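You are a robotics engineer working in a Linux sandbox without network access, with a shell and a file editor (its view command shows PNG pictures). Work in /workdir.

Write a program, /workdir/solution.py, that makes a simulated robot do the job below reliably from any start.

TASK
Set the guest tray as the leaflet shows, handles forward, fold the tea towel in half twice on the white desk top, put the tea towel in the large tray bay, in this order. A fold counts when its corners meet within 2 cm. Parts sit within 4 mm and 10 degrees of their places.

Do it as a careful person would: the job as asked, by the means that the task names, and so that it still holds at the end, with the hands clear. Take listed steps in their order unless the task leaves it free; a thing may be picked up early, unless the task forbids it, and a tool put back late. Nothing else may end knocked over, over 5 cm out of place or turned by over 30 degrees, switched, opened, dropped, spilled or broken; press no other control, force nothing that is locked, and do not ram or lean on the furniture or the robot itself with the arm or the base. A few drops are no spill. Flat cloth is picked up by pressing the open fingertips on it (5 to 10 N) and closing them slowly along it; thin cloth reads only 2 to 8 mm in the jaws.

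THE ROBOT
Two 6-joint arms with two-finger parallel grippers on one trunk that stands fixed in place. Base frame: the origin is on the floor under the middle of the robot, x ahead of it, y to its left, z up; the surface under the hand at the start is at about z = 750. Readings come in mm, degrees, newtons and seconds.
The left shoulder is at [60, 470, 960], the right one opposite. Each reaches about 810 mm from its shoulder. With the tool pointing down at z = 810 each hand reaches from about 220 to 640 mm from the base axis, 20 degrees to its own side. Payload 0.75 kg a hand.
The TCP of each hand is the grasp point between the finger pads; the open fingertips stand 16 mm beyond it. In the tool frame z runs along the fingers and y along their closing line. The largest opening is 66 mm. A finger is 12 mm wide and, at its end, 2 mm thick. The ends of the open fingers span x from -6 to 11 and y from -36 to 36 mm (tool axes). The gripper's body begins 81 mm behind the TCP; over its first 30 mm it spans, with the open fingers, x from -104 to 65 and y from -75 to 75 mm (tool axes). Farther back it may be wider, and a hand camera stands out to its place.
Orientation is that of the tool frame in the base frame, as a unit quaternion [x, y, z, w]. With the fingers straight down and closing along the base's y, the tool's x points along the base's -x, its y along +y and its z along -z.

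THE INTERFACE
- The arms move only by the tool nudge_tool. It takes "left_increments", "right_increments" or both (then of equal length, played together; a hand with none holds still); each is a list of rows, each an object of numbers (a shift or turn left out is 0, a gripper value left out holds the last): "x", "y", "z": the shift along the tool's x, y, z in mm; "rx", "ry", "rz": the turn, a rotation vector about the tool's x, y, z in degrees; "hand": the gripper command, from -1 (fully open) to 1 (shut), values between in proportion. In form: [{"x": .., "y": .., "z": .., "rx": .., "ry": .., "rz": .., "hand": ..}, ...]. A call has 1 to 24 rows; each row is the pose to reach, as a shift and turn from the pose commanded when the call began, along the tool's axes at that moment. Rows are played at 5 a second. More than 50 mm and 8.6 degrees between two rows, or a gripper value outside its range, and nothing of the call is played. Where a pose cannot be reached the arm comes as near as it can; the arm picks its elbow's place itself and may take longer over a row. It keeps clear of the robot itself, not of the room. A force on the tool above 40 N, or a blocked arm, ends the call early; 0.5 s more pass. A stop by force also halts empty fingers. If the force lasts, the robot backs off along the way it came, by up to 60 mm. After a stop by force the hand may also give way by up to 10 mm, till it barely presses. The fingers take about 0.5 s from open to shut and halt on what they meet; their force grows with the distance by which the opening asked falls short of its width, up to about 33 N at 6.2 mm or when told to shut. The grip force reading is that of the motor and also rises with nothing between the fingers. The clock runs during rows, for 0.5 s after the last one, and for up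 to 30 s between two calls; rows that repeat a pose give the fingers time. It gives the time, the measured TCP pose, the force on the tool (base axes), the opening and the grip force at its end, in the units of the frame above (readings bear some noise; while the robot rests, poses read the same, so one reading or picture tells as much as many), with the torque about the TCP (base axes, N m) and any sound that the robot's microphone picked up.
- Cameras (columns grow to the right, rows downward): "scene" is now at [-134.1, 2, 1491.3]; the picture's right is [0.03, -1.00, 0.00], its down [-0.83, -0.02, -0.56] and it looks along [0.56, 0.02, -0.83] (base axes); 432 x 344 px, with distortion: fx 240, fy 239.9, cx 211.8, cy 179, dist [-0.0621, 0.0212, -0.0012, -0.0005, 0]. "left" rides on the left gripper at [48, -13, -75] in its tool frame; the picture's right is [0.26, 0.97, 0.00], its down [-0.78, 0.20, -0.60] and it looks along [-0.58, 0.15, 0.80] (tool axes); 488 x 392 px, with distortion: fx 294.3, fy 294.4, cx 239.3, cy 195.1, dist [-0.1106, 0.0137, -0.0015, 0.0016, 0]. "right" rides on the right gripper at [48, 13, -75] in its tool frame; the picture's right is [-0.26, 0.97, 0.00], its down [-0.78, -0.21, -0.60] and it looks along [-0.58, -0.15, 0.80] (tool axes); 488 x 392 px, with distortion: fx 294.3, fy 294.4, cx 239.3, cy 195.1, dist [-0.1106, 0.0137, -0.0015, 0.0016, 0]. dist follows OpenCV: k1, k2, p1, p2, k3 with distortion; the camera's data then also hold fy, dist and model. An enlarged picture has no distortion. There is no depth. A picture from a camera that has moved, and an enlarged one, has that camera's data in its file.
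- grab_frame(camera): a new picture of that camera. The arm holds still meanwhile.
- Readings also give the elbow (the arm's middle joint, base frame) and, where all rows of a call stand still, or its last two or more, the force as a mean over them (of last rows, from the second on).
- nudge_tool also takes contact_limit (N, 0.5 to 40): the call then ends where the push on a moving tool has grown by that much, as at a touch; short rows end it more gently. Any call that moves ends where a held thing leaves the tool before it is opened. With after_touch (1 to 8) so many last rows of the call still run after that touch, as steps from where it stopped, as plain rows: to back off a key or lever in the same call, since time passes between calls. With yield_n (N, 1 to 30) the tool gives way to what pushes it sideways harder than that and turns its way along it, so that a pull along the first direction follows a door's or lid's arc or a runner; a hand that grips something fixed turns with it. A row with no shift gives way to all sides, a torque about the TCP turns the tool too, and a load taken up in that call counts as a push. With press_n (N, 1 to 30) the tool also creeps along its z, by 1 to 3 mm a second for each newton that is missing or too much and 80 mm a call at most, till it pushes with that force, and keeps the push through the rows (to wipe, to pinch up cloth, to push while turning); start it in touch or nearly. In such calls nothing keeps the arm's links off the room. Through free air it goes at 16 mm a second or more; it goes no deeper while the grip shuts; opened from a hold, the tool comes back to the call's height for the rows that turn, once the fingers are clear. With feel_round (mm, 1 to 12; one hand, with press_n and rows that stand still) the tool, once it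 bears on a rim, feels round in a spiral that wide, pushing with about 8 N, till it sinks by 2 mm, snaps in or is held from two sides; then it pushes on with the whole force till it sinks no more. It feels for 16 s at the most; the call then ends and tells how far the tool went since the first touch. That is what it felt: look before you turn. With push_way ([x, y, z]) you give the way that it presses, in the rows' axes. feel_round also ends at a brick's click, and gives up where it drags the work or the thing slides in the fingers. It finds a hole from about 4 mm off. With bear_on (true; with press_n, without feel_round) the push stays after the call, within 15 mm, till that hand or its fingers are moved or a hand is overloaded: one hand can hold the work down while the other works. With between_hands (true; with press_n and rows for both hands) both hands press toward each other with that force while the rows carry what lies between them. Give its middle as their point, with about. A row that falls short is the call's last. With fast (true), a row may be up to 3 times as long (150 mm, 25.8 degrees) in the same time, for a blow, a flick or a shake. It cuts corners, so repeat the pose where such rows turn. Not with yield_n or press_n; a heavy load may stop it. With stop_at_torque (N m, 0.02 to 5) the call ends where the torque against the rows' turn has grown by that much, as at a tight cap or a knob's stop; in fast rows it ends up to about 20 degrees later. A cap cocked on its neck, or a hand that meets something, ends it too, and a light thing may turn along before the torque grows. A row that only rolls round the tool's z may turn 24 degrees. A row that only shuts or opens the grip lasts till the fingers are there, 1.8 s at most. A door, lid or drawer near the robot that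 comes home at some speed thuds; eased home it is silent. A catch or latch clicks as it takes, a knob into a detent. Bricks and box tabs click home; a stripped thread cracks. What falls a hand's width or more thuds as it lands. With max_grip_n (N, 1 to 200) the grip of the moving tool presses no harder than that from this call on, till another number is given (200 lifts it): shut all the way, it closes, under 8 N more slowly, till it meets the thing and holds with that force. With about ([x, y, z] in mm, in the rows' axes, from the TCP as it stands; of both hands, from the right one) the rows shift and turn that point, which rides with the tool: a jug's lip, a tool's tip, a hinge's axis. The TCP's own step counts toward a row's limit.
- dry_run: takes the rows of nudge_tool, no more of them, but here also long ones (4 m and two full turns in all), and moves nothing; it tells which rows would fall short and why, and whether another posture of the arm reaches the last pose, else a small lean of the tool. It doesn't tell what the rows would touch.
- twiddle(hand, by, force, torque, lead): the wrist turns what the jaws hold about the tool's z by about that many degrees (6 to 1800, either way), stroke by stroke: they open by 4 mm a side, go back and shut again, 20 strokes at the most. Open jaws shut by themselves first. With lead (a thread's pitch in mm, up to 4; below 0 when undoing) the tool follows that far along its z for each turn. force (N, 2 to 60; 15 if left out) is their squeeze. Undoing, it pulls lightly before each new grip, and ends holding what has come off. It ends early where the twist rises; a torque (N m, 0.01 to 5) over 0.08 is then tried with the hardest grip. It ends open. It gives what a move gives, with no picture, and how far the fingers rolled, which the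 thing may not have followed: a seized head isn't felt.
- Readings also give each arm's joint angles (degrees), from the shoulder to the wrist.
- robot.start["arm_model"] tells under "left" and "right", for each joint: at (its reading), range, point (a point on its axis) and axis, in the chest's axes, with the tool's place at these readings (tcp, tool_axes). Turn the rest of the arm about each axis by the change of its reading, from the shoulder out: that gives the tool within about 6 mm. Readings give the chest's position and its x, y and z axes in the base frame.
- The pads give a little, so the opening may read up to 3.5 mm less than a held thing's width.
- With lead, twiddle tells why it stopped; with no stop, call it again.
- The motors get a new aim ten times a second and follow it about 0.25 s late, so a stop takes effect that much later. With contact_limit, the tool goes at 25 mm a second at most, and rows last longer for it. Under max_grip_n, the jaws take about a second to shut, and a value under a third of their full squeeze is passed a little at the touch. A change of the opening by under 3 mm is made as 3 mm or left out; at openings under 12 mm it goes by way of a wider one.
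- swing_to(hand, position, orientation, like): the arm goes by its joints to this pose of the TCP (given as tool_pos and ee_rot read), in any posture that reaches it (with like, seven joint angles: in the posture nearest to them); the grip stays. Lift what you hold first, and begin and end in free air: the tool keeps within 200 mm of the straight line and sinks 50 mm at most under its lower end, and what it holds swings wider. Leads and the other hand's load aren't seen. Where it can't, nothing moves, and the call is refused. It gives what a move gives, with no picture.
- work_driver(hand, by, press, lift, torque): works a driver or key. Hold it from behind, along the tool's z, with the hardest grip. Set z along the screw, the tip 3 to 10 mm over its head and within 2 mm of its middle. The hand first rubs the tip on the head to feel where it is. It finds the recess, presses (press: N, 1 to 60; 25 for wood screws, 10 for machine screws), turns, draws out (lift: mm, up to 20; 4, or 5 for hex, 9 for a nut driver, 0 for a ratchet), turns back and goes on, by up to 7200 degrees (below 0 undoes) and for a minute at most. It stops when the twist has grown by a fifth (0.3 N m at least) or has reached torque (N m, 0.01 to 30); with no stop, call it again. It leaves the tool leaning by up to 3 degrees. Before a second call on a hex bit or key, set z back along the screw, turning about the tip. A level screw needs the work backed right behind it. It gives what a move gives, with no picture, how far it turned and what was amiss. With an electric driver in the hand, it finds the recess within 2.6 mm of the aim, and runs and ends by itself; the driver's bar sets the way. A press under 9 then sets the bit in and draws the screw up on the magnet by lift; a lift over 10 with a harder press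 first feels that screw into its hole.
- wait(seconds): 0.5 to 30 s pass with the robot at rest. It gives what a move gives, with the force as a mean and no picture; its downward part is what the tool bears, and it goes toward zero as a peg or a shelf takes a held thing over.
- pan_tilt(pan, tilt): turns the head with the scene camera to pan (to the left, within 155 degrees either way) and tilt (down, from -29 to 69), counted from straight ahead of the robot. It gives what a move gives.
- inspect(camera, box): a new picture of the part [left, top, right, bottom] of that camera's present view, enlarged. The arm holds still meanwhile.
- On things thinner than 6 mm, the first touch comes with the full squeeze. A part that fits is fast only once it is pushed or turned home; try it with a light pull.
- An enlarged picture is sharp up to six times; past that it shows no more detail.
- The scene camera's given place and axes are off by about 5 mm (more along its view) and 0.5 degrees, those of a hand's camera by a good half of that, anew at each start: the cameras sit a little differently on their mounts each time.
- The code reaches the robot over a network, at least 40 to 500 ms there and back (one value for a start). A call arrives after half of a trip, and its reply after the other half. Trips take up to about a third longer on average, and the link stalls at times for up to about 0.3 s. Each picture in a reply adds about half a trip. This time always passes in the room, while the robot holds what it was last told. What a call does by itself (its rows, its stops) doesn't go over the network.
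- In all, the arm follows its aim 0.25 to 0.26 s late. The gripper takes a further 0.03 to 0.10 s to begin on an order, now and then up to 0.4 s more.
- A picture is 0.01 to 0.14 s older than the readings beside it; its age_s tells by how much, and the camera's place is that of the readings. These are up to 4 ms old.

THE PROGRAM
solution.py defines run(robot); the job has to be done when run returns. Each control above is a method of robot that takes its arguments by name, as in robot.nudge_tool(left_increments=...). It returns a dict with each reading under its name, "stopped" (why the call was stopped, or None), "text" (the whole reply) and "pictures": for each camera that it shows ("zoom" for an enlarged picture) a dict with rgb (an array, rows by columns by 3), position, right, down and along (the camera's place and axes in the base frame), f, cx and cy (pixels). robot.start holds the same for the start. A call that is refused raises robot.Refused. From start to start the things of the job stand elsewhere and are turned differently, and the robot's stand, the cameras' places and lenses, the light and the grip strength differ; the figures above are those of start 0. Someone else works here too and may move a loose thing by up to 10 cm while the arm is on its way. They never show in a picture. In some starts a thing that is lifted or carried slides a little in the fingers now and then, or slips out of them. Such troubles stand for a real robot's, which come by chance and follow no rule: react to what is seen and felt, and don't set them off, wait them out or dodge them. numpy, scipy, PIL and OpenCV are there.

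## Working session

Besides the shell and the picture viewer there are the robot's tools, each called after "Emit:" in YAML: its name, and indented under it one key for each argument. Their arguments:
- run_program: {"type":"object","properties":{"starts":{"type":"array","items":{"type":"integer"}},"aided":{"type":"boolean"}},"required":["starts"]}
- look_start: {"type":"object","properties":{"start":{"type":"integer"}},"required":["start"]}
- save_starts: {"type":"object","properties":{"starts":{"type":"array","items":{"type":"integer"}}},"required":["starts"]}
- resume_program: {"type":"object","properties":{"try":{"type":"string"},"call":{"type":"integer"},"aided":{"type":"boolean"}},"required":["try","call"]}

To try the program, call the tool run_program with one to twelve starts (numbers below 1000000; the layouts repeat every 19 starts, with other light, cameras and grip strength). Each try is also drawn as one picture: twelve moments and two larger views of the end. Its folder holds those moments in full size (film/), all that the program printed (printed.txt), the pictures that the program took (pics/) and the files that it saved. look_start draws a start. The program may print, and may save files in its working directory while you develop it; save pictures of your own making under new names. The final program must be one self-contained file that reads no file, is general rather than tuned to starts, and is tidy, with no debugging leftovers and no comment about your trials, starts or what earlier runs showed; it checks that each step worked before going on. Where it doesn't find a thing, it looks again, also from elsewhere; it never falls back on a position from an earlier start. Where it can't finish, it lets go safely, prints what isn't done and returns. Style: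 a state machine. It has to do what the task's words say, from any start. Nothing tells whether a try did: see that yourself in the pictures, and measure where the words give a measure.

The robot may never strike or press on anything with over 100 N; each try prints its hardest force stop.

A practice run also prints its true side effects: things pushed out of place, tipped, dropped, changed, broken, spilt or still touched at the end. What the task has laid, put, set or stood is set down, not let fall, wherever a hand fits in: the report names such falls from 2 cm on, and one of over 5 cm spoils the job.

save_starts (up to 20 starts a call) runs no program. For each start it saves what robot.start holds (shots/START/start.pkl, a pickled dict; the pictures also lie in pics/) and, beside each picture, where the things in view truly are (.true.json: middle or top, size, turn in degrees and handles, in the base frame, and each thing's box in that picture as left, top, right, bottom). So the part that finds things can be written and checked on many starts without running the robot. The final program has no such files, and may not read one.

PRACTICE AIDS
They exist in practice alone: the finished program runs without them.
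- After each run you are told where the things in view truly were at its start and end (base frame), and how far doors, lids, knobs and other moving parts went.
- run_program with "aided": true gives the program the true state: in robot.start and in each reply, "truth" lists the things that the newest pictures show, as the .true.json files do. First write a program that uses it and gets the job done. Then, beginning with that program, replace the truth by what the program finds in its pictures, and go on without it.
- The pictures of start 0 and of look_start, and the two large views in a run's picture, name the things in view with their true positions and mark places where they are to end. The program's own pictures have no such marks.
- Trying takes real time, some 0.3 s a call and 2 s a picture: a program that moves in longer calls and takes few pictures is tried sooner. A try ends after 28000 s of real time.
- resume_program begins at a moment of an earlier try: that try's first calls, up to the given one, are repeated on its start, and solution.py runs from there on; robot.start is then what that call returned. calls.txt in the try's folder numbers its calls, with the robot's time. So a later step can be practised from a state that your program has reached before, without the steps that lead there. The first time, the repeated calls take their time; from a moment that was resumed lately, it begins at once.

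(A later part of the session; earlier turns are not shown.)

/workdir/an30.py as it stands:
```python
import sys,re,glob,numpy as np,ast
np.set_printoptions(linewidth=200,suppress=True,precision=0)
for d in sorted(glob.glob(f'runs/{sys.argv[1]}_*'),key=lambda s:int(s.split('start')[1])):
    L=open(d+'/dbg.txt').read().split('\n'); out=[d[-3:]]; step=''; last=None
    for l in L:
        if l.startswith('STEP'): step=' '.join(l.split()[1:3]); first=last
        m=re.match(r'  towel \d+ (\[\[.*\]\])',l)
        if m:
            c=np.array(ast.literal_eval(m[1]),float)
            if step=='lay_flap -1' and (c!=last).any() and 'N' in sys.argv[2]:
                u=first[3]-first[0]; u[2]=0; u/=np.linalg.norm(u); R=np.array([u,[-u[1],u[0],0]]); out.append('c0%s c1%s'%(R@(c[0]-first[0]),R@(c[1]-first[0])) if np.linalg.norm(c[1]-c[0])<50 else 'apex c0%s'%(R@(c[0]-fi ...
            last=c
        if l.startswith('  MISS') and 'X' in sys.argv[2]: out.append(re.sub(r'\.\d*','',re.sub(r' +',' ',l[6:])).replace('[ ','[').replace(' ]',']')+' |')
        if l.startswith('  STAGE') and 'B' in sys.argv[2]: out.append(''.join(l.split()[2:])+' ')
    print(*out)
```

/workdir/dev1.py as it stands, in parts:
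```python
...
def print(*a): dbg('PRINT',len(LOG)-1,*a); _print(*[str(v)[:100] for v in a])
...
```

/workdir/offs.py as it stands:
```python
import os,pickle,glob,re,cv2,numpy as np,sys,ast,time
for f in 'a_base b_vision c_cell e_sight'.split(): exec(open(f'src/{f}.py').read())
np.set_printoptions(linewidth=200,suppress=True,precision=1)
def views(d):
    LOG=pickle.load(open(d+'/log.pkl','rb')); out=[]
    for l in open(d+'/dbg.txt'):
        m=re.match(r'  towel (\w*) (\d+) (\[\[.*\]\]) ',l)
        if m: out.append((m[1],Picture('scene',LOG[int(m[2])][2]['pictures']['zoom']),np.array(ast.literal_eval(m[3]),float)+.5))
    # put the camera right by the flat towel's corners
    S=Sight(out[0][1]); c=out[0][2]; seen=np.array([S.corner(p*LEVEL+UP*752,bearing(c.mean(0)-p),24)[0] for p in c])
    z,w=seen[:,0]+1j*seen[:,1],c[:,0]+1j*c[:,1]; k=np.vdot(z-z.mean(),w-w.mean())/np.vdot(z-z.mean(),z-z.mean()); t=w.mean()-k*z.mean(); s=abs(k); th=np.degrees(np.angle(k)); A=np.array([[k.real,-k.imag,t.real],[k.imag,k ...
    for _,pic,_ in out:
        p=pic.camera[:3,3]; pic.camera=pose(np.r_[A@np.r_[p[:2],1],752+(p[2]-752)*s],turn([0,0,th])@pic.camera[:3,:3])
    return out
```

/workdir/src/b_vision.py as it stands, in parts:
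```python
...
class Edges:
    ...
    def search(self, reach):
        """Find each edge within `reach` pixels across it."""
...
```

```bash
cd /workdir; ls; cat src/f_cloth.py
```

```text
an1.py
an10.py
an11.py
an12.py
an13.py
an14.py
an2.py
an20.py
an21.py
an22.py
an23.py
an24.py
an3.py
an30.py
an31.py
an32.py
an33.py
an34.py
an35.py
an36.py
an37.py
an38.py
an39.py
an4.py
an5.py
an6.py
an7.py
an8.py
an9.py
cl.py
cl2.py
cl3.py
cl4.py
cl5.py
cl6.py
cmp.py
cmp2.py
cmp3.py
cmp4.py
dev0.py
dev1.py
dump1.py
e1.py
e10.py
e11.py
e12.py
e13.py
e14.py
e15.py
e2.py
e3.py
e4.py
e40.py
e41.py
e42.py
e43.py
e44.py
e45.py
e5.py
e6.py
e7.py
e8.py
e9.py
ed.py
hand.py
kin.py
last.sh
mk.sh
mock.py
mont.py
names.py
off1.py
off10.py
off11.py
off12.py
off13.py
off14.py
off2.py
off3.py
off4.py
off5.py
off6.py
off7.py
off8.py
off9.py
offplan.py
offs.py
p1.py
p2.py
p3.py
p4.py
p5.py
pics
plan.py
replay.py
runs
sheet.py
shots
show.sh
smoke.py
smoke2.py
smoke3.py
solution.py
src
src_v1
start0
sv.py
sv2.py
sv3.py
sv4.py
sv5.py
sv6.py
sv7.py
t1.py
tile.py
tv.py
tv2.py
tv3.py
tv4.py
v
vis0.py
vis1.py


# ---------------------------------------------------------- handling the towel

TIPS = np.array([2.7, 0.0, 16.0])
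TOWEL_BOX = box_corners((200, 100), (790, 650), DESK + 10)
NARROW_GRIPPER = gripper_points(34)
PINCH_FORCE = 7
TWO_PLIES = (2.65, 5.2)  # what the jaws read on a double edge
# Carrying an edge over: radius of its arc, how far in from the arc and how high it peaks, and its slack.
MIDDLE_ARC = (128, 0, 154, -10)
MIDDLE_SHIFT = 11
FLAP_ARCS = {1: (132, 35, 150, -12), -1: (135, 35, 150, 8)}
# Where the fingertips end, from the spot that the cloth in them is to cover: along, to the left, up.
MIDDLE_AIM = (-6, -16, 7)
FLAP_AIMS = {1: (-5, -16, 15), -1: (8, 3, 15)}
BRUSH = 8.5
END_PINCH = (76, 44, -3)  # in from the open side, opening, outer finger in from the end
END_LIFT, END_BULGE, END_SHORT, END_DROP = 262, 17, 18, 13
BAY_LIFT = 105
CUFF_LANES = ((100, -25), (50, 10), (90, 0))  # in from the open side, and bearing
TOP_BODY = patch((55, 175), (-125, -12))
CUFF_FIT = .82
TOP_AIM = (5, -5)
BAY_PINCH = 58
CREASE_TO_END = 188


class ClothHand:
    """The moves of a hand that works cloth with its fingertips."""

    def __init__(self, cell, arm):
        self.cell, self.arm = cell, arm

    def tips(self):
        return apply(self.arm.tool(), TIPS)

    def yaw(self):
        return bearing(self.arm.tool()[:3, 1]) - 90

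    def reach(self, point, yaw, toward=None, tilt=np.zeros(3)):
        """Pose with the fingertips on a point, leaning toward a bearing no more than the arm and the wall need."""
        toward = bearing(point - SHOULDER[self.arm.side]) if toward is None else toward
        upright = turn(np.cross(tilt, UP)) @ tool_pose(point, yaw, 0)[:3, :3]
        front = max(self.cell.wall() - 14, point[0] + 22)
        for lean in sorted(range(-20, 60), key=abs):
            rotation = turn(-lean * heading(toward + 90)) @ upright
            tool = raised(pose(point - rotation @ TIPS, rotation), 4.6 * abs(rotation[2, 0]) + abs(rotation[2, 1]))
            q = self.arm.solve(tool)
            clear = apply(tool, NARROW_GRIPPER)[:, 0].max() < front
            if q is not None and q[2] > 34 and self.arm.margin(tool) > 0 and clear:
                return tool
        raise Trouble("a place on the towel is out of reach")

    def flat_reach(self, point, yaw):
        """Like `reach`, with both fingertips at one height."""
        facing_out = abs(wrap(yaw - bearing(point - SHOULDER[self.arm.side]))) < 90
        return self.reach(point, yaw, yaw if facing_out else yaw + 180)

    def push_way(self):
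        """The way to press, in the tool's axes, so that the soft arm bears straight down."""
        arm = self.arm
        slopes = np.array([apply(arm.tool(arm.q + .1 * step), TIPS) - self.tips() for step in np.eye(6)])
        give = slopes.T @ (np.array([.15, .15, .125, .5, .5, .5]) * slopes[:, 2])
        return (-unit(give) @ arm.tool()[:3, :3]).tolist()

    def press(self, tool, opening, force):
        """Come down on the cloth with open fingers."""
        arm = self.arm
        self.cell.travel(arm, raised(tool, 35))
        arm.jaws(opening, opening, max_grip_n=200)
        arm.line(raised(tool, 8))
        arm.line(raised(tool, 1.5), 6)
        arm.settle(apply(tool, TIPS) + 1.5 * UP, TIPS, 1.5, 1)
        arm.jaws(*[opening] * 8, press_n=force, push_way=self.push_way())

    def pinch(self, point, height, yaw, opening):
        self.press(self.flat_reach(point * LEVEL + (DESK + height) * UP, yaw), opening, PINCH_FORCE)
        try:
            self.gather()
        except Slip:
            self.gather()
        self.check_hold()

    def gather(self):
        """Close the fingers slowly along the cloth."""
        arm = self.arm
        arm.jaws(*np.linspace(arm.opening, 0, round(arm.opening / 4) + 1), 0, 0, press_n=PINCH_FORCE, push_way=self.push_way())

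    def check_hold(self):
        if self.arm.opening < .6:
            raise Trouble("the fingers hold no cloth")

    def lead(self, tools, speed=14.0, **options):
        """Lead the fingertips on a smooth path through these poses."""
        tools = [self.arm.tool()] + tools
        first = tools[0][:3, :3]
        knots = np.array([np.r_[apply(tool, TIPS), turn_vector(tool[:3, :3] @ first.T)] for tool in tools])
        marks = np.r_[0, np.cumsum(np.linalg.norm(np.diff(knots, axis=0), axis=1) + .01)]
        path = PchipInterpolator(marks / marks[-1], knots)

        def tool_at(t):
            rotation = turn(path(t)[3:]) @ first
            return pose(path(t)[:3] - rotation @ TIPS, rotation)

        self.arm.follow(tool_at, speed, **options)

    def carry(self, tools, speed=14.0):
        self.lead(tools, speed)
        self.check_hold()

    def lift(self, height):
        tool = raised(self.arm.tool(), height)
        self.lead([tool if self.arm.ease(tool) > 8 else self.reach(self.tips() + height * UP, self.yaw())], 10)

    def release(self):
        self.arm.jaws(16, 32, 32)
        self.lift(35)

    def arc(self, start, start_yaw, end, end_yaw, way, arc):
        """Poses that take a pinched edge over a crease that lies across `way`; the second is the peak."""
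        radius, peak_in, height, slack = arc
        crease = end * LEVEL + DESK * UP - radius * way
        back = (start - crease) @ way
        aside, turning = (start - crease) * LEVEL - back * way, wrap(start_yaw - end_yaw)
        stations = (((back + peak_in) / 2, .57 * height + 4, .75), (peak_in, height + 6, .5),
                    (.574 * (radius + slack), .819 * (radius + slack) + 4, .28),
                    (.883 * (radius + slack), .47 * (radius + slack) + 4, .1), (radius, end[2] - DESK, 0))
        return [self.reach(crease + out * way + up * UP + share * aside, end_yaw + share * turning)
                for out, up, share in stations]

    def sweep(self, point, way, opening, lean, back, ahead, height):
        """Slip the hindmost fingertip under a cuff that lies toward `back` of a point, and turn it over."""
        yaw = bearing(way) - 90

        def station(out, up):
            tool = self.reach(point * LEVEL + (out + opening / 2) * way + (DESK + up) * UP, yaw, tilt=lean * way)
            tip = apply(tool, [(x, -np.sign(tool[:3, 1] @ way) * opening / 2, 16) for x in (-1.8, 7.5)])
            return pose(tool[:3, 3] + (point + out * way - tip.mean(0)) * LEVEL + (DESK + up - tip[:, 2].min()) * UP, tool[:3, :3])

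        if self.tips()[2] > DESK + 100:
            self.cell.travel(self.arm, station(-back, height + 35))
        self.arm.jaws(*np.linspace(self.arm.opening, opening, 4)[1:], opening)
        self.lead([station(-back, height + 22), station(-back, height + 2)], 7)
        self.lead([station(-back / 2, height), station(0, height + 1), station(ahead / 2, height + 8),
                   station(ahead + 5, height + 16), station(ahead + 10, height + 45)], 6)


class Towel:
    """Folds the towel with the left hand: lengthwise by its middle and its two flaps, then across."""

    def __init__(self, cell):
        self.cell, self.hand = cell, ClothHand(cell, cell.arms["left"])
        self.outline = self.shape = self.flat = None

    def look(self, box=TOWEL_BOX):
        return Sight(self.cell.zoom(box))

    def survey(self):
        """See how the towel lies, with both arms out of the way; None once it has reached the tray."""
        self.cell.make_way()
        self.outline = self.look(box_corners((200, -200), (790, 650), DESK + 10)).outline()
        if self.outline[:, 1].mean() < self.cell.tray()[1, 3] + TRAY_HALF[1]:
            return None
        self.shape = Shape(self.look(box_corners(self.outline.min(0) - 30, self.outline.max(0) + 30, DESK + 10)))
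        if self.shape.measures(TOWEL_LENGTH, TOWEL_WIDTH, 22):
            self.flat = self.shape
        return self.shape

    def lies_in_bay(self):
        """Whether all of the towel shows within the large bay."""
        return (abs(apply(inverse(self.cell.tray()), self.outline)[:, :2] + [RINGS_TO_BAY - 10, 0]) < [108, 145]).all()

    def wanted_shift(self):
        """How far the flat towel should be drawn forward and to the left, to lie clear of the robot and the tray."""
        tray_side = self.cell.tray()[1, 3] + TRAY_HALF[1]
        ahead = max(278 - self.shape.point(self.shape.length - TOWEL_LENGTH + 4, 0)[0], 0)
        return np.array([ahead, np.clip(tray_side + 30 - self.outline[:, 1].min(), 0, .6 * ahead), 0])

    def slide(self):
        """Draw the flat towel forward by its far end, under the open fingertips."""
        hand, shape, shift = self.hand, self.shape, self.wanted_shift()
        start = shape.point(shape.length - 35, shape.width / 2 - .5 * wrap(bearing(shift) - shape.bearing))
        hand.press(hand.flat_reach(start - 2 * UP, shape.bearing), 66, 3)
        hand.lead([hand.flat_reach(hand.tips() + shift, shape.bearing)], 6, press_n=3, push_way=hand.push_way())
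        hand.lift(35)

    def carry_middle(self, attempt):
        """Carry the middle of the right edge onto the left edge; the two ends trail as flaps."""
        hand, shape = self.hand, self.shape
        middle = shape.length / 2 + MIDDLE_SHIFT
        pattern = shape.sight.pattern(shape.frame, np.vstack([patch((-12, 200), (-70, 12), 5), patch((200, 300), (-30, 12), 5)]))
        hand.pinch(shape.point(middle, shape.right_edge(middle) - 8), 1, shape.bearing, 24 + 4 * attempt)
        start, yaw, frame = hand.tips(), hand.yaw(), shape.frame
        aim = np.array(MIDDLE_AIM) + (apply(inverse(frame), start)[0], 0, 0)
        for stations in (slice(2), slice(2, None)):
            frame, fit = self.look().match(pattern, frame)
            if fit < .65 and hand.tips()[2] < DESK + 20:
                raise Trouble("the towel is not where it was")
            hand.carry(hand.arc(start, yaw, apply(frame, aim), bearing(frame[:3, 0]), frame[:3, 1], MIDDLE_ARC)[stations])
        hand.release()

    def lay_flap(self, way, attempt):
        """Lay the corner of the near (-1) or far (1) flap on the corner below it."""
        hand, shape, opening = self.hand, self.shape, 25 + way + 2 * attempt
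        corner, inward = shape.flap(way)
        self.cell.travel(hand.arm, raised(hand.flat_reach(corner + 10 * heading(inward) - 22 * heading(inward - 90), inward - 90), 55))
        hand.arm.jaws(40, 40)
        seen, halving, fit = Sight(self.cell.photo(hand.arm)).corner(corner, inward, 12)
        if fit > .7:
            corner, inward = seen, halving
        hand.pinch(corner + (opening / 2 - 2) * heading(inward), 1, inward - 90, opening)
        end = apply(shape.frame, np.array(FLAP_AIMS[way]) + (shape.length * (way > 0), 0, 0))
        stations = hand.arc(hand.tips(), inward - 90, end, shape.bearing - 42 * way, shape.left, FLAP_ARCS[way])
        hand.carry(stations[:2])
        hand.carry(stations[2:])
        if way > 0:
            outward = heading(hand.yaw() + 90)
            hand.sweep(hand.tips() + 14 * outward, outward, 32, 0, 30, 10, BRUSH)
        else:
            hand.release()

    def fold_across(self, attempt):
        """Lay the near end of the strip on its far end, and lay it again while the picture shows it off."""
        hand, shape = self.hand, self.shape
        across, opening, inset = END_PINCH
        opening, yaw = opening + (0, -2, 4, 8)[attempt], shape.bearing - 90
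        near, far = shape.near_end(across), self.flat.length + 3
        pattern = shape.sight.pattern(shape.frame, patch((far - 70, far + 16), (-170, 16), 5))
        hand.pinch(shape.point(near + inset + opening / 2, across), 3, yaw, opening)
        start = hand.tips() * LEVEL + DESK * UP
        if hand.arm.opening > TWO_PLIES[0]:
            hand.carry([hand.reach(start + 10 * shape.along + 80 * UP, yaw)], 10)
        if not TWO_PLIES[0] < hand.arm.opening < TWO_PLIES[1]:
            hand.lead([hand.reach(start - .15 * (hand.tips()[2] - DESK) * shape.along + 8 * UP, yaw)], 8)
            raise Trouble("the fingers did not get both plies")
        taken, aside = near + inset + opening, 0
        lift = []
        for again in range(3):
            hand.carry(lift + [hand.reach(start + 25 * shape.along + (END_LIFT - taken) * UP, yaw)], 10)
            corner = self.look().match(pattern, shape.frame, (-150, 30), 32, 10)[0] @ pose((far, 0, 0))
            end, along = apply(corner, (END_SHORT - taken, aside - across, END_DROP)), corner[:3, 0]
            rise = hand.tips() - end + 27 * UP
            descent = [hand.reach(end + share * rise + END_BULGE * np.sin(np.pi * share ** .8) * (.75 * along + .66 * UP), bearing(along) - 90)
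                       for share in (.7, .45, .2, 0)]
            hand.carry(descent, 10)
            ahead, left, _ = self.top_miss(corner)
            if again == 2 or abs(ahead) < 10 and abs(left) < 8:
                break
            taken, aside, lift = taken + .8 * ahead, aside - .8 * left, descent[2::-1]
        hand.sweep(hand.tips(), along, 66, 8, 33, 40, 9)

    def top_miss(self, corner):
        """How far the corner of the ply on top lies from where it should: roughly by the crease, finely by the stripes."""
        sight, flat, goal = self.look(), self.flat, corner @ pose((*TOP_AIM, 10), turn([0, 180, 0]))
        rough = np.clip(2 * (sight.near_edge(corner) + CREASE_TO_END), -16, 40)
        seen, fit = sight.match(flat.sight.pattern(flat.frame, TOP_BODY), goal, (-rough - 24, -rough + 24), 24, 8)
        return (seen - goal)[:3, 3] @ corner[:3, :3] * (fit > .7)

    def has_cuff(self):
        """Whether some of the packet's far end fails to show the ply that should lie on top."""
        shape, flat = self.shape, self.flat
        frame = raised(shape.frame, 10) @ pose((shape.length - 10, 0, 0), turn([0, 180, 0]))
        frame, _ = shape.sight.match(flat.sight.pattern(flat.frame, TOP_BODY), frame, (-24, 24), 16, 6)
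        ends = (flat.sight.pattern(flat.frame, patch((6, 56), lane, 3)) for lane in ((-66, -6), (-130, -75)))
        return min(shape.sight.match(end, frame, (-8, 8), 8, 4)[1] for end in ends) < CUFF_FIT

    def open_cuff(self, attempt):
        shape, (across, slant) = self.shape, CUFF_LANES[attempt]
        self.hand.sweep(shape.point(shape.length - 50, across), heading(max(shape.bearing + slant, -28)), 0, 20, 45, 45, 9)

    def move_to_bay(self, attempt):
        """Lead the packet by its crease over the tray's rim, and lay it in the large bay."""
        hand, shape, tray = self.hand, self.shape, self.cell.tray()
        across, opening, way = shape.width / 2, min(BAY_PINCH + 4 * attempt, 66), -tray[:3, 1]
        yaw, last = shape.bearing - 90, bearing(tray[:3, 0])
        hand.pinch(shape.point(shape.near_end(across) + opening / 2 - 5, across), 7, yaw, opening)
        start = hand.tips()
        rim, end = apply(tray, [(-RINGS_TO_BAY - 15, 190, 0), (-RINGS_TO_BAY, -66, 0)])

        def station(point, height, share):
            return hand.reach(point * LEVEL + (DESK + height) * UP, yaw + share * (last - yaw))

        hand.carry([station(start, BAY_LIFT / 2, 0), station(start + 10 * way, BAY_LIFT, .05)], 8)
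        hand.carry([station(np.array([rim[0], .6 * start[1] + .4 * rim[1], 0]), BAY_LIFT, .6), station(rim, BAY_LIFT, 1)], 8)
        hand.carry([station(end - 58 * way, BAY_LIFT, 1)], 8)
        hand.carry([station(end - 26 * way, .55 * BAY_LIFT, 1), station(end, 16, 1)], 8)
        self.cell.touch_tray(1)
        hand.arm.jaws(10, 20, 20)
        hand.arm.line(hand.arm.tool() @ pose((0, 0, -45)), 8)
```

```bash
cd /workdir; cat p4.py; python3 cmp4.py 040; python3 an39.py 040; python3 an30.py 040 X
```

```text
STARTS=[513+k for k in (4,1,6,12,13,8,10,11,7,3,15,2)]
def variant(n):
    global MIDDLE_SHIFT,MIDDLE_AIM,END_PINCH
    k=STARTS.index(n); MIDDLE_SHIFT,a=((14,-6),(11,-1),(14,-2))[k%3]; MIDDLE_AIM=(a,-16,7); END_PINCH=((63,70)[k//3%2],44,-3)
    dbg('VARIANT',MIDDLE_SHIFT,a,END_PINCH[0])
514/1 11 -1 63 | M/1.9 (142,-212)(-155,-176) N/1.6 (7,-6) F/1.9 (13,-3)(3,-1) X/3.2 (9,-1)(3,-1)(2,-1)=9/12 B/8.3 (3,3)(-3,1)(-1,1)=6/9
515/2 14 -2 70 | M/2.4 (139,-214)(-157,-181) N/2.4 (11,-10) F/1.9 (12,-10)(0,-1) X/3.7 (0,1)(5,-5)(-1,0)=7/23 B/8.2 (5,6)(11,1)(-1,1)=12/20
516/3 14 -6 70 | M/1.9 (135,-215)(-163,-179) N/1.9 (11,-9) F/2.2 (14,-5)(2,-1) X/2.9 (-5,3)(-5,1)(1,0)=6/17 cuff (-7,3)(-5,1)(1,0)=8/22 cuff (-7,3)(-5,1)(1,0)=8/22 cuff (-7,3)(-5,1)(1,0)=8/22 B/7.4 (-11,3)(-9,2)(0,0)=11/21
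517/4 14 -6 63 | M/2.3 (135,-215)(-161,-183) N/1.8 (12,-13) F/1.6 (11,-12)(-10,-1) X/3.2 (2,6)(2,-1)(-4,4)=7/17 cuff (2,7)(1,-1)(-3,5)=8/17 B/6.6 (-1,14)(-3,4)(-8,8)=14/20
519/6 14 -2 63 | M/1.9 (143,-212)(-156,-176) N/1.9 (9,-10) F/2.6 (14,-7)(-4,-8) X/3.7 (4,5)(-3,1)(-1,-2)=8/16 B/4.2 (-2,8)(-4,1)(-1,-3)=11/15
520/7 14 -2 63 | M/2.2 (141,-216)(-160,-187) N/2.0 (16,-16) F/2.0 (20,-12)(5,-10) X/6.0 (6,-1)(-5,-11)(5,-9)=14/17 B/4.8 (-7,3)(-12,-12)(2,-9)=16/18
521/8 14 -2 70 | sl 411x299/1.00 M/2.0 (140,-214)(-155,-178) N/1.6 (9,-9) F/1.6 (12,-7)(2,-3) X/3.2 (0,-4)(2,-7)(0,-1)=7/19 B/6.0 (0,0)(2,-6)(0,0)=6/17
523/10 14 -6 63 | M/2.5 (136,-212)(-161,-181) N/2.8 (12,-8) F/2.0 (16,-7)(1,-3) X/3.8 (11,-3)(3,-8)(-1,-2)=12/16 B/4.5 (-6,14)(8,-2)(0,-2)=21/23
524/11 11 -1 63 | M/2.0 (142,-211)(-162,-180) N/2.2 (11,-8) F/1.8 (12,-7)(-1,-1) X/4.5 (11,-1)(4,-5)(0,-1)=11/16 B/5.0 (7,3)(3,-1)(-1,0)=8/14
525/12 14 -6 70 | M/2.0 (136,-212)(-156,-179) N/2.0 (10,-6) F/2.0 (12,-4)(4,-1) X/3.7 (5,-9)(9,-11)(1,1)=14/23 cuff (6,-10)(9,-11)(1,1)=14/22 cuff (6,-10)(9,-11)(1,1)=14/22 cuff (6,-10)(9,-11)(1,1)=14/22 B/7.1 (7,-3)(12,-5)(-1,2)=14/18
526/13 11 -1 70 | M/1.9 (141,-210)(-166,-186) N/2.2 (7,-8) F/2.2 (12,-5)(-5,-2) X/3.4 (0,2)(3,1)(-7,11)=14/17 cuff (0,3)(3,1)(-7,11)=14/16 cuff (0,3)(3,1)(-7,11)=14/16 cuff (0,3)(3,1)(-7,11)=14/16 B/4.3 (-9,13)(-1,8)(-13,17)=21/21
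528/15 11 -1 70 | M/2.5 (143,-210)(-152,-183) N/2.1 (10,-4) F/1.8 (13,-2)(5,-3) X/3.6 (7,-3)(1,-3)(3,-2)=7/11 B/6.1 (-1,4)(0,-1)(1,-1)=5/10
040 514 1 c2-c3 [ 3. -1.] drag [7. 4.] c2-old c3 [10.  3.] pinch-c2 [7. 4.] flap [-152. -179.] [ 19.   2.  -7. -19.]
040 515 2 c2-c3 [ 0. -1.] drag [4. 3.] c2-old c3 [4. 2.] pinch-c2 [11. 12.] flap [-154. -184.] [ 19.   7.  -8. -17.]
040 516 3 c2-c3 [ 2. -1.] drag [6. 1.] c2-old c3 [8. 1.] pinch-c2 [ 5. 11.] flap [-161. -182.] [ 22.   2.  -5. -16.]
040 517 4 c2-c3 [-10.  -1.] drag [5. 0.] c2-old c3 [-5. -1.] pinch-c2 [9. 8.] flap [-158. -185.] [ 16.  17.  -8. -16.]
040 519 6 c2-c3 [-4. -8.] drag [5. 4.] c2-old c3 [ 2. -4.] pinch-c2 [9. 8.] flap [-152. -178.] [ 26.  16.  -7. -19.]
040 520 7 c2-c3 [  6. -10.] drag [9. 8.] c2-old c3 [14. -1.] pinch-c2 [ 7. 11.] flap [-157. -190.] [ 20.   4.  -1. -15.]
040 521 8 c2-c3 [ 2. -3.] drag [ 8. 13.] c2-old c3 [ 9. 10.] pinch-c2 [10. 10.] flap [-154. -178.] [ 16.   8.  -6. -13.]
040 523 10 c2-c3 [ 1. -3.] drag [5. 1.] c2-old c3 [ 6. -2.] pinch-c2 [ 7. 13.] flap [-158. -184.] [ 20.   8.  -5. -14.]
040 524 11 c2-c3 [-1. -1.] drag [10. -0.] c2-old c3 [ 9. -1.] pinch-c2 [8. 8.] flap [-159. -183.] [ 18.   3.  -7. -19.]
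040 525 12 c2-c3 [ 4. -1.] drag [ 2. -0.] c2-old c3 [ 6. -1.] pinch-c2 [ 9. 10.] flap [-154. -182.] [ 20.   4.  -8. -18.]
040 526 13 c2-c3 [-5. -2.] drag [ 3. -3.] c2-old c3 [-2. -4.] pinch-c2 [ 7. 17.] flap [-164. -189.] [ 22.  12.  -9. -11.]
040 528 15 c2-c3 [ 5. -3.] drag [4. 4.] c2-old c3 [9. 1.] pinch-c2 [ 7. 12.] flap [-150. -184.] [ 18.   2.  -8. -16.]
[   0.2   -2.7    5.7    2.9    5.9    0.1    8.    10.3 -155.9 -183.1   19.7    7.1   -6.6  -16.2]
[4.3 2.8 2.2 4.  5.1 3.5 1.6 3.  3.8 3.5 2.7 5.1 2.2 2.6]
[[ 1.   -0.16  0.14  0.43  0.9   0.36 -0.27 -0.02  0.4   0.1  -0.03 -0.86  0.5  -0.04]
 [-0.16  1.   -0.32 -0.52 -0.27  0.22  0.08  0.03 -0.17  0.2  -0.39 -0.23 -0.69 -0.13]]
514  [1 -0] drag 0 c3 [0 -6] |
515  [-3 5] drag 0 c3 [10 -6] |
516  [-8 6] drag 0 c3 [-5 -6] |
517  [-6 5] drag 0 c3 [1 -14] |
519  [-1 -0] drag 0 c3 [-1 -9] |
520  [3 -3] drag 0 c3 [5 0] |
521  [-5 0] drag 0 c3 [2 -3] |
523  [2 -2] drag 0 c3 [-0 -1] |
524  [3 -3] drag 0 c3 [0 -5] |
525  [-11 3] drag 0 c3 [8 1] |  [0 -0] drag 0 c3 [7 1] |
526  [-2 -1] drag 0 c3 [2 -9] |
528  [1 -1] drag 0 c3 [3 -6] |
```

```bash
cd /workdir; cat src/g_job.py; cat p3.py p5.py
```

```text
# --------------------------------------------------------- the state machine

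MOST_TROUBLES, MOST_ATTEMPTS = 10, 4
HEAD_VIEWS = ((-14, 52), (14, 52), (0, 60), (0, 46))
TASKS = ("setting the tray", "folding the towel", "putting the towel in the large bay")


class Job:
    """Each state does one step, and names the state that comes next."""

    def __init__(self, robot):
        self.cell = Cell(robot)
        self.world, self.parts, self.towel = self.cell.world, Parts(self.cell), Towel(self.cell)
        self.mishaps = (Trouble, robot.Refused, ValueError)
        self.troubles, self.attempts, self.checkpoint = 0, {}, self.survey
        self.done = dict.fromkeys(TASKS, False)

    def attempt(self, step):
        """How often a step has been tried before; it is given up after a few."""
        self.attempts[step] = self.attempts.get(step, -1) + 1
        if self.attempts[step] >= MOST_ATTEMPTS:
            raise GiveUp(f"{step} did not work")
        return self.attempts[step]

    def survey(self):
        cell = self.cell
        cell.make_way()
        cell.find_rings()
        cell.find_leaflet()
        cell.find_things(self.world.holders + self.world.cups)
        for arm in cell.arms.values():
            cell.make_way(arm)
            cell.calibrate(arm)
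        return self.check_tray

    def look_elsewhere(self):
        attempt = self.attempt("looking from elsewhere")
        if self.checkpoint == self.check_tray:
            self.cell.search_by_hand()
        if self.checkpoint != self.check_tray or not all(thing.found for thing in self.world.things):
            self.cell.turn_head(*HEAD_VIEWS[attempt])
        return self.checkpoint

    def check_tray(self):
        parts, holders = self.parts, self.world.holders
        self.checkpoint = self.check_tray
        self.cell.check_things()
        for thing in holders + self.world.cups:
            if not thing.found:
                raise Lost(f"the {thing} is not to be seen")
        self.done[TASKS[0]] = parts.all_set()
        if self.done[TASKS[0]]:
            return self.check_towel
        return self.set_cup if all(map(parts.is_set, holders)) else self.set_holder

    def set_holder(self):
        parts = self.parts
        for holder in self.world.holders:
            if not parts.is_set(holder):
                cup = self.world.cup_in(holder)
                parts.hop(cup or holder, parts.free_spot(cup) if cup else parts.place_in_ring(holder))
                return self.set_holder
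        return self.check_tray

    def set_cup(self):
        parts, world = self.parts, self.world
        placed = [world.cup_in(holder) for holder in world.holders]
        if all(placed) or not all(map(parts.is_set, world.holders)):
            return self.check_tray
        seat = world.foot(world.holders[placed.index(None)]) * LEVEL + (TRAY_FLOOR + CUP_SEAT) * UP
        free = [cup for cup in world.cups if cup not in placed]
        parts.hop(min(free, key=lambda cup: np.linalg.norm(world.foot(cup) - seat)), pose(seat))
        return self.set_cup

    def check_towel(self):
        towel, self.checkpoint = self.towel, self.check_towel
        shape = towel.survey()
        if shape is None:
            return self.check_all
        self.done[TASKS[1]] = shape.length < TOWEL_LENGTH / 2 + 50 and shape.width < TOWEL_WIDTH / 2 + 50
        if self.done[TASKS[1]]:
            return self.open_cuff if towel.has_cuff() and self.attempts.get("opening the cuff") != 2 else self.move_to_bay
        if shape is towel.flat:
            return self.slide_towel if towel.wanted_shift()[0] > 16 and "sliding" not in self.attempts else self.carry_middle
        if shape.length > TOWEL_LENGTH - 50 and shape.width < TOWEL_WIDTH - 50:
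            return self.lay_near_flap if shape.flap(-1) else self.lay_far_flap if shape.flap(1) else self.fold_across
        raise GiveUp("the towel is crumpled")

    def slide_towel(self):
        self.attempt("sliding")
        self.towel.slide()
        return self.check_towel

    def carry_middle(self):
        self.towel.carry_middle(self.attempt("carrying the towel's middle over"))
        return self.check_towel

    def lay_far_flap(self):
        self.towel.lay_flap(1, self.attempt("laying the far corner"))
        return self.check_towel

    def lay_near_flap(self):
        self.towel.lay_flap(-1, self.attempt("laying the near corner"))
        return self.check_towel

    def fold_across(self):
        self.towel.fold_across(self.attempt("the second fold"))
        return self.check_towel

    def open_cuff(self):
        self.towel.open_cuff(self.attempt("opening the cuff"))
        return self.check_towel

    def move_to_bay(self):
        self.cell.touch_tray(4)
        self.cell.check_things()
        self.towel.move_to_bay(self.attempt("moving the towel to the tray"))
        return self.check_towel

    def check_all(self):
        self.cell.check_things()
        self.done[TASKS[0]], self.done[TASKS[2]] = self.parts.all_set(), self.towel.lies_in_bay()
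        return None

    def let_go(self):
        """Put down whatever a hand holds, and lift both hands clear."""
        with suppress(*self.mishaps):
            self.parts.put_aside()
        for arm in self.cell.arms.values():
            with suppress(*self.mishaps):
                if arm.opening < 64:
                    arm.jaws(*[32 if arm.opening < 12 else 66] * 3)
                if arm.tool()[2, 3] < DESK + 110:
                    arm.line(arm.within_reach(raised(arm.tool(), 45)), 12)

    def recover(self, trouble):
        self.troubles += 1
        self.let_go()
        self.cell.touch_tray(3)
        if self.troubles >= MOST_TROUBLES or isinstance(trouble, GiveUp):
            return None
        return self.look_elsewhere if isinstance(trouble, Lost) else self.checkpoint

    def run(self):
        state = self.survey
        while state:
            try:
                state = state()
            except self.mishaps as trouble:
                print(f"{state.__name__}: {trouble}")
                state = self.recover(trouble)
        left = [task for task in TASKS if not self.done[task]]
        print("Not done: " + ", ".join(left) if left else "All done.")


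def run(robot):
    Job(robot).run()
import os
NUMBER=int(os.getcwd().split('start')[-1]) if 'start' in os.getcwd() else 0
def spy(cls,name,after,before=None):
    f=getattr(cls,name)
    def g(self,*a,**k):
        if before: before(self,*a,**k)
        r=f(self,*a,**k); after and after(self,r,*a,**k); return r
    setattr(cls,name,g)
def corners(robot):
    for t in robot.truth or []:
        if t['name']=='tea towel': return np.array(t['own_corners'],float),t
    return np.zeros((4,3)),dict(lies_open=0,top_z=0)
SEEN=[]
def seen(T,r,*a):
    c,t=corners(T.cell.robot); dbg('  towel',len(LOG)-1,c.astype(int).tolist(),t['lies_open'],t['top_z']); SEEN.append((len(LOG)-1,r.picture.camera,c)); pickle.dump(SEEN,open('seen.pkl','wb'))
spy(Towel,'look',seen)
def surveyed(T,s):
    c,t=corners(T.cell.robot)
    dbg('SURVEY',len(LOG)-1,c.astype(int).tolist(),'BAY' if s is None else f'{s.length:.0f}x{s.width:.0f}/{s.area/s.length/s.width:.2f} at {s.frame[:2,3]} {s.bearing:.0f}')
spy(Towel,'survey',surveyed)
spy(Sight,'match',lambda s,r,p,f,*a:dbg('    match',(inverse(f)@r[0])[:2,3],'%.1f fit %.2f'%(bearing((inverse(f)@r[0])[:3,0]),r[1])))
spy(ClothHand,'press',lambda s,r,t,*a:dbg('    pressed',len(LOG)-1,s.tips()-apply(t,TIPS),'roll %.1f'%np.degrees(s.arm.tool()[2,1])))
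spy(ClothHand,'check_hold',None,lambda s:dbg('    hold',len(LOG)-1,s.tips(),s.arm.opening))
spy(ClothHand,'pinch',lambda s,r,*a:dbg('    closed',s.arm.opening))
for n in 'slide carry_middle lay_flap fold_across open_cuff move_to_bay'.split(): spy(Towel,n,None,lambda s,*a,n=n:dbg('STEP',n,*[x for x in a if np.isscalar(x)]))
def towel_only(J):
    def survey():
        c=J.cell; c.make_way(); c.find_rings(); c.find_leaflet(); c.calibrate(c.arms['left']); c.world.x[c.world.arm['left'][12]]-=1.9; return J.check_towel
    J.survey=survey; J.cell.check_things=lambda:None; J.parts.all_set=lambda:True
spy(Towel,'top_miss',lambda s,r,c:dbg('  MISS',r[:2],'drag',0,'c3',apply(inverse(c),corners(s.cell.robot)[0][3])[:2]))
def stage(H,*a,**k):
    if STAGE: 
        H.cell.robot.grab_frame(camera='scene'); c=corners(H.cell.robot)[0]; u=unit((c.mean(0)-H.tips())*LEVEL); dbg('  STAGE',STAGE[0],*['(%d,%d)'%(round(w@u),round(w@np.cross(UP,u))) for w in c[:3]-c[3]])
STAGE=[]
spy(Towel,'move_to_bay',lambda *a:STAGE.clear(),lambda *a:STAGE.append('B'))
def variant(k): pass
def main(robot):
    J=Job(robot); towel_only(J); variant(NUMBER); J.run(); J.cell.make_way(); J.towel.look(box_corners((200,-200),(790,650)))
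    c,t=corners(robot); dbg('END',c.astype(int).tolist(),robot.clock); print('gap',round(max(np.linalg.norm((a-b)[:2]) for a in c for b in c)))
def truth_of(robot,world,thing,off=np.zeros(3)):
    best=None
    for t in robot.truth or []:
        if t['name']==('small white cup' if thing.kind=='cup' else f'{thing.colour} cup holder'):
            c=np.array(t['centre'],float); h=t['yaw']-90
            if thing.kind=='holder': c=c-10.5*heading(h)
            c[2]=t['foot_top_z'][0]
            d=np.linalg.norm(c-world.foot(thing))
            if best is None or d<best[0]: best=d,c,h,t['tilt']
    return 'none' if best is None else f'est-true {world.foot(thing)-best[1]} handle {wrap(thing.handle()-best[2]):.0f} tilt true {best[3]} est {world.x[thing.slots[3:]]} z {best[1][2]} votes {thing.handle_votes.max():.1f}'
spy(Arm,'settle',lambda s,r,*a,**k:dbg('    settle',len(LOG)-1,r,'F',s.force))
spy(Arm,'jaws',lambda s,r,*a,**k:dbg('    jaws',len(LOG)-1,a[-1],s.opening))
spy(Parts,'plan',lambda s,r,t,g:dbg(' plan',t,s.world.foot(t),round(t.handle()),'cost %.1f'%r[0],r[1].side,'lean %.0f'%np.degrees(-np.arcsin(r[2][2,0])),'turn %.0f'%bearing(-r[2][:3,0]),'to',r[3][:3,3],'%.0f'%bearing(r[3][:3,0])))
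spy(Parts,'look',lambda s,r,a,t,*_:dbg('  look',t,truth_of(s.cell.robot,s.world,t)))
spy(Parts,'look_in_hand',lambda s,r:dbg('  in hand rim',apply(r,UP*s.in_hand[1].height),'axis',np.degrees(r[:3,2]),'h',np.degrees(r[:3,0]),truth_of(s.cell.robot,s.world,s.in_hand[1])))
for n in 'survey check_tray set_holder set_cup look_elsewhere check_all'.split(): spy(Job,n,None,lambda s,n=n:dbg('STATE',n,len(LOG)-1,round(s.cell.robot.clock)))
def prepare(J): pass
def main(robot):
    J=Job(robot); prepare(J); J.run(); W=J.world; P=J.parts
    J.cell.make_way(); J.towel.look(box_corners((200,-200),(790,650)))
    for t in W.holders+W.cups: dbg('FIN',t,truth_of(robot,W,t))
    c,t=corners(robot); dbg('END',c.astype(int).tolist(),robot.clock); print('gap',round(max(np.linalg.norm((a-b)[:2]) for a in c for b in c)))
```

```bash
cd /workdir; cat sv2.py; cat sv7.py; cat cmp4.py; S=1.1 python3 sv2.py 040 F,X,B 523 526 517 520 516 525
```

```text
# sv2.py RUN step[#n],.. [starts]: raw survey pictures after the given steps
exec(open('offs.py').read())
cols=[]; run=sys.argv[1]; S=float(os.environ.get('S',1.25))
for d in sorted(glob.glob(f'runs/{run}_*'),key=lambda s:int(s.split('start')[1])):
    n=d.split('start')[1]
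    if sys.argv[3:] and n not in sys.argv[3:]: continue
    LOG=pickle.load(open(d+'/log.pkl','rb')); SEEN={i:(cam,c) for i,cam,c in pickle.load(open(d+'/seen.pkl','rb'))}; ims=[]; step='begin'; L={}
    for l in open(d+'/dbg.txt'):
        if l.startswith('STEP'): w=l.split(); step=dict(slide='sl',carry_middle='M',lay_flap='F' if w[2:3]==['1'] else 'N',fold_across='X',open_cuff='C',move_to_bay='B').get(w[1],w[1])
        if l.startswith('SURVEY'): L.setdefault(step,[]).append(int(l.split()[1]))
    for tag in sys.argv[2].split(','):
        name,_,k=tag.partition('#'); H=250 if name in'XCB' else 470; Wd=250 if name not in('sl','begin') else 250
        if name not in L or int(k or -1)>=len(L[name]): ims.append(np.zeros((int(np.ceil(H/S)),int(np.ceil(Wd/S)),3),np.uint8)); continue
        i=L[name][int(k or -1)]; pic=Picture('scene',LOG[i][2]['pictures']['zoom']); pic.camera,c=SEEN[i]; o=Sight(pic).outline(); m=(o.min(0)+o.max(0))/2
        s,t=np.meshgrid(np.arange(H/2,-H/2,-S),np.arange(Wd/2,-Wd/2,-S),indexing='ij'); pts=m+s[...,None]*[1,0,0]+t[...,None]*[0,1,0]; pts[...,2]=756
        rgb=sample(pic.rgb,pic.pixels(pts)); im=np.clip(rgb*150/np.median(rgb),0,255).astype(np.uint8)[:,:,::-1].copy(); cv2.putText(im,f'{n} {tag}',(3,12),0,.4,(0,0,255),1); ims.append(im)
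    cols.append(np.vstack(ims))
cv2.imwrite('v/a.png',np.hstack(cols))
# sv7.py STEP corner run:start ... : close view of a corner after a step
exec(open('offs.py').read())
ims=[]; S=.4; H=100
for a in sys.argv[3:]:
    run,n=a.split(':'); d=f'runs/{run}_start{n}'
    LOG=pickle.load(open(d+'/log.pkl','rb')); SEEN={i:(cam,c) for i,cam,c in pickle.load(open(d+'/seen.pkl','rb'))}; L={}; step=''
    for l in open(d+'/dbg.txt'):
        if l.startswith('STEP'): w=l.split(); step=dict(slide='sl',carry_middle='M',lay_flap='F' if w[2:3]==['1'] else 'N',fold_across='X',open_cuff='C',move_to_bay='B').get(w[1],w[1])
        if l.startswith('SURVEY'): L[step]=int(l.split()[1])
    col=[]
    for st in sys.argv[1].split(','):
        i=L[st]; pic=Picture('scene',LOG[i][2]['pictures']['zoom']); pic.camera,c=SEEN[i]; k=int(sys.argv[2])
        o=Sight(pic).outline(); m=o[np.argmin(np.linalg.norm(o-c[k],axis=1))]; m=m+20*unit(o.mean(0)-m)
        s,t=np.meshgrid(np.arange(H/2,-H/2,-S),np.arange(H/2,-H/2,-S),indexing='ij'); pts=m+s[...,None]*[1,0,0]+t[...,None]*[0,1,0]; pts[...,2]=756
        rgb=sample(pic.rgb,pic.pixels(pts)); im=np.clip(rgb*150/np.median(rgb),0,255).astype(np.uint8)[:,:,::-1].copy(); cv2.putText(im,f'{n} {st}',(3,12),0,.4,(0,0,255),1)
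        for j,p in enumerate(c):
            e=pic.camera[:3,3]; z=p[2]; p=e+(p-e)*(756-e[2])/(p[2]-e[2]); q=(int((H/2-(p-m)[1])/S),int((H/2-(p-m)[0])/S)); cv2.circle(im,q,2,[(0,0,255),(255,0,0),(0,160,255),(255,0,255)][j],-1); cv2.putText(im,'%d'%(z-750),(q[0]+4,q[1]),0,.35,(0,0,0),1)
        col.append(im)
    ims.append(np.vstack(col))
cv2.imwrite('v/a.png',np.hstack(ims))
import sys,re,glob,numpy as np,ast
for run in sys.argv[1:]:
  for d in sorted(glob.glob(f'runs/{run}_*'),key=lambda s:int(s.split('start')[1])):
    n=int(d.split('start')[1]); out=[f'{n}/{n%19}']; step=''
    for l in open(d+'/dbg.txt'):
        if l.startswith('VARIANT'): out.append(l[8:].strip()+' |')
        if l.startswith('STEP'): w=l.split(); step=dict(slide='sl',carry_middle='M',lay_flap='F' if w[2:3]==['1'] else 'N',fold_across='X',open_cuff='cuff',move_to_bay='B').get(w[1],w[1]); out.append(step)
        if l.startswith('    closed'): out[-1]+='/%.1f'%float(l.split()[-1])
        if l.startswith('  fit'): out.append('fit'+','.join(x[1:] for x in l.split()[1:]))
        if l.startswith('PRINT') and not re.match(r'PRINT \d+ (real|gap|All)',l): out.append('!'+('slip' if 'left the tool' in l else 'force' if 'force' in l else l.split(':')[-1].strip()[-22:].replace(' ','_')))
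        if l.startswith('Traceback'): out.append('CRASH')
        m=re.match(r'SURVEY (\d+) (\[\[.*\]\]) (\S+)',l)
        if m and step:
            c=np.array(ast.literal_eval(m[2]),float); u=c[3]-c[0]; u[2]=0; u/=np.linalg.norm(u)+1e-9; packet=np.linalg.norm(c[3]-c[0])<200
            if packet: u=np.array([0,1,0.]) if m[3]=='BAY' else np.array([np.cos(np.radians(float(l.split()[-1]))),np.sin(np.radians(float(l.split()[-1]))),0])
            v=np.array([-u[1],u[0],0]); f=lambda w:'(%d,%d)'%(round(w@u),round(w@v))
            if step=='sl': out.append(m[3])
            elif packet: out.append(''.join(f(c[k]-c[3]) for k in range(3))+'=%d/%d'%tuple(max(np.linalg.norm((a-b)[:k]) for a in c for b in c) for k in(2,3)))
            elif step=='M': out.append(f(c[1]-c[0])+f(c[2]-c[3]))
            elif step=='N' and np.linalg.norm(c[2]-c[3])>60: out.append(f(c[1]-c[0]))
            else: out.append(f(c[1]-c[0])+f(c[2]-c[3]))
    print(*out)
```

View /workdir/v/a.png

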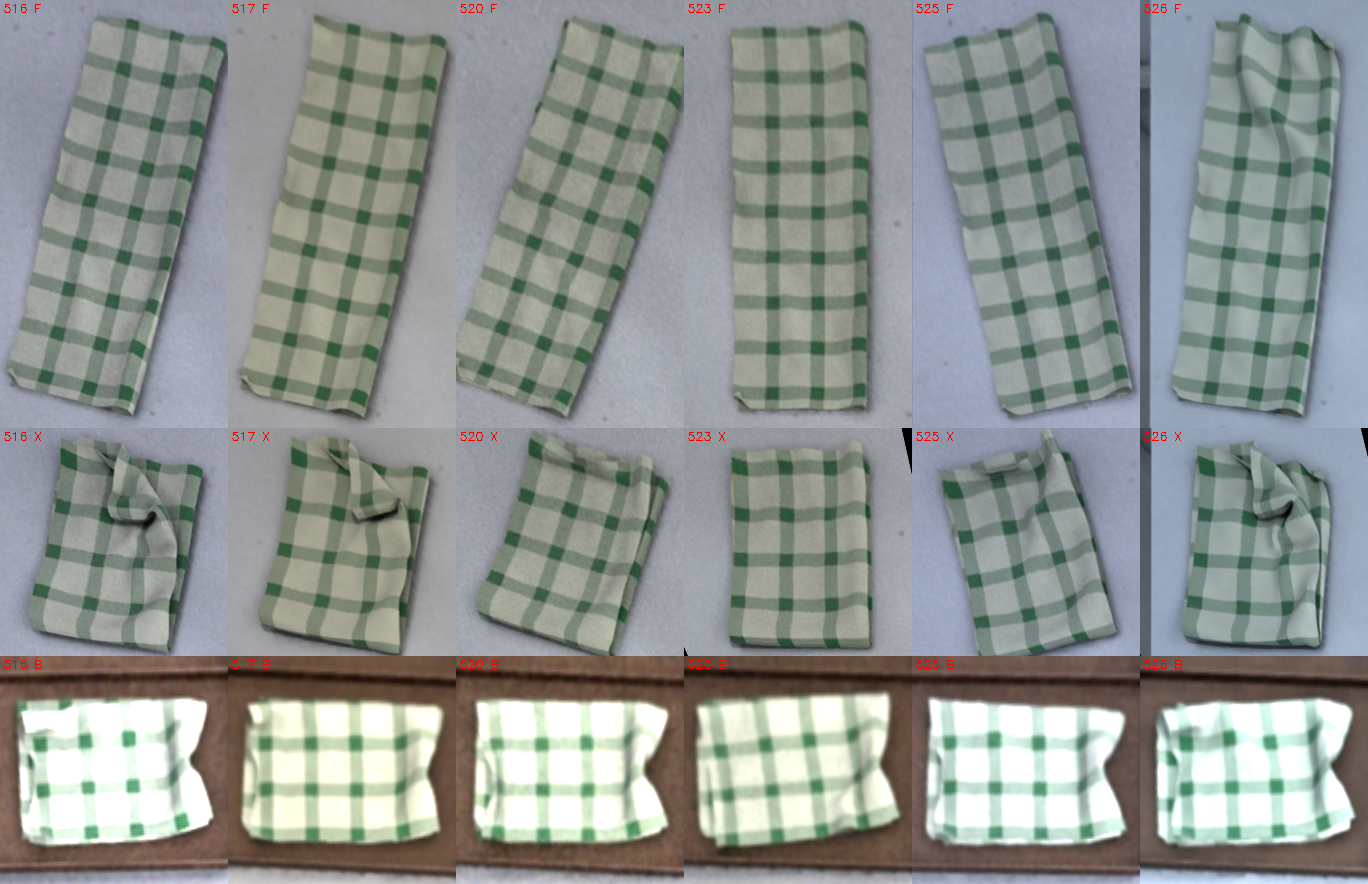

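```bash
cd /workdir; python3 cmp4.py 036 037 038 039 040 > v/c.txt; python3 - <<'E'
import re,numpy as np
rows=[]
for l in open('/workdir/v/c.txt'):
    m=re.search(r'((?:\(-?\d+,-?\d+\)){3})=\d+/\d+ B/([\d.]+) ((?:\(-?\d+,-?\d+\)){3})=(\d+)',l)
    if m:
        a=np.array(re.findall(r'-?\d+',m[1]),float); b=np.array(re.findall(r'-?\d+',m[3]),float)
        rows.append([float(m[2]),*(b-a),float(m[4]),int(l.split('/')[0])])
rows=np.array(sorted(rows)); np.set_printoptions(suppress=True,linewidth=150)
for r in rows: print(r)
E
```

```text
[  4.  -5.   5.   0.   1.  -1.   1.   8. 499.]
[  4.2 -14.    6.   -7.    3.   -8.    3.   21.  448. ]
[  4.2  -8.    6.   -3.    1.    0.    2.   10.  509. ]
[  4.2  -6.    3.   -1.    0.    0.   -1.   11.  519. ]
[  4.3 -10.    3.   -5.    1.   -1.    1.   10.  498. ]
[  4.3  -9.    2.   -5.    1.   -3.    2.   13.  512. ]
[  4.3  -9.   10.   -4.    7.   -6.    6.   21.  526. ]
[  4.4 -12.    5.  -12.    3.   -8.    4.   10.  508. ]
[  4.4 -11.    7.   -6.    6.   -7.    3.   19.  471. ]
[  4.4  -5.    3.   -3.    2.   -3.    5.   77.  466. ]
[  4.5 -17.   17.    5.    6.    1.    0.   21.  523. ]
[  4.6  -6.    8.   -8.    4.  -10.    4.   11.  470. ]
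[  4.8 -13.    4.   -7.   -1.   -3.    0.   16.  520. ]
[  4.8  -5.    8.   -8.    6.   -7.   10.   26.  480. ]
[  4.8  -2.    5.   -4.    2.    1.    1.    7.  465. ]
[  4.9  -5.    7.    3.    3.   -1.    2.   14.  474. ]
[  5. -14.   8.  -9.   7. -10.   4.  12. 467.]
[  5. -11.   2.   1.   7.  -3.   2.  18. 495.]
[  5. -11.  10. -13.   8.  -8.   9.  17. 441.]
[  5.  -8.  12.   2.   4.   0.   2.  24. 468.]
[  5.  -4.   4.  -1.   4.  -1.   1.   8. 524.]
[  5.4 -15.   11.   -3.    2.   -3.    2.   19.  476. ]
[  5.5  -2.    5.   -3.    2.    3.    4.    5.  503. ]
[  5.8  -5.    7.    7.    9.   -1.    4.   17.  507. ]
[  5.9  -1.    3.   -1.    0.    1.    1.    6.  511. ]
[  6.  -6.   5.  -6.   1.  -1.   1.   9. 463.]
[  6.  -4.   5.  -2.   2.  -2.   1.  15. 462.]
[  6.   0.   4.   0.   1.   0.   1.   6. 521.]
[  6.1  -8.    7.   -1.    2.   -2.    1.    5.  528. ]
[  6.2 -12.    6.   -5.    2.   -2.    2.    9.  444. ]
[  6.2  -9.   15.    8.   14.    1.    2.   23.  446. ]
[  6.3   4.    3.    4.    0.    4.    4.   26.  451. ]
[  6.5 -12.   10.    2.    5.    1.    2.   19.  506. ]
[  6.5 -12.   20.   -2.   23.   -2.    4.   41.  437. ]
[  6.5 -10.    8.    0.    1.   -2.    2.    9.  456. ]
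[  6.5  -3.    9.   -1.    4.    0.    2.   12.  458. ]
[  6.5  -2.    4.   -3.    2.   -2.    1.   10.  438. ]
[  6.6  -8.    6.   -2.    1.   -1.    2.    8.  457. ]
[  6.6  -4.    4.   -4.    2.    0.    3.    8.  461. ]
[  6.6  -3.    7.   -4.    5.   -5.    3.   14.  517. ]
[  6.6   2.    3.    1.    0.    1.    1.   10.  440. ]
[  6.7  -8.   -1.   -1.    0.    0.    0.   17.  439. ]
[  6.7   1.    2.    5.    3.    0.    2.   13.  472. ]
[  6.7  12.   -3.    0.   -3.    1.    3.   44.  500. ]
[  6.8  -3.    4.   -2.    0.    0.    2.   11.  455. ]
[  6.8   2.    1.    1.    2.    1.   -1.   23.  473. ]
[  6.9  -6.    4.   -1.    3.   -2.    1.    5.  501. ]
[  6.9   1.    4.    6.    4.    1.    0.   13.  449. ]
[  7.  -5.   6.  -2.   2.  -1.   3.   9. 469.]
[  7.1   1.    7.    3.    6.   -2.    1.   14.  525. ]
[  7.2  -1.    6.    4.    5.   -2.    1.   11.  459. ]
[  7.2   1.    7.    3.    7.    9.   11.   12.  443. ]
[  7.4  -4.    0.   -4.    1.   -1.    0.   11.  516. ]
[  8.2 -10.    6.   -4.    2.   -3.    2.   11.  464. ]
[  8.2   5.    5.    6.    6.    0.    1.   12.  515. ]
[  8.3  -6.    4.   -6.    2.   -3.    2.    6.  514. ]
[  9.  -7.   5.  -4.   2.  -1.   3.   9. 460.]
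```

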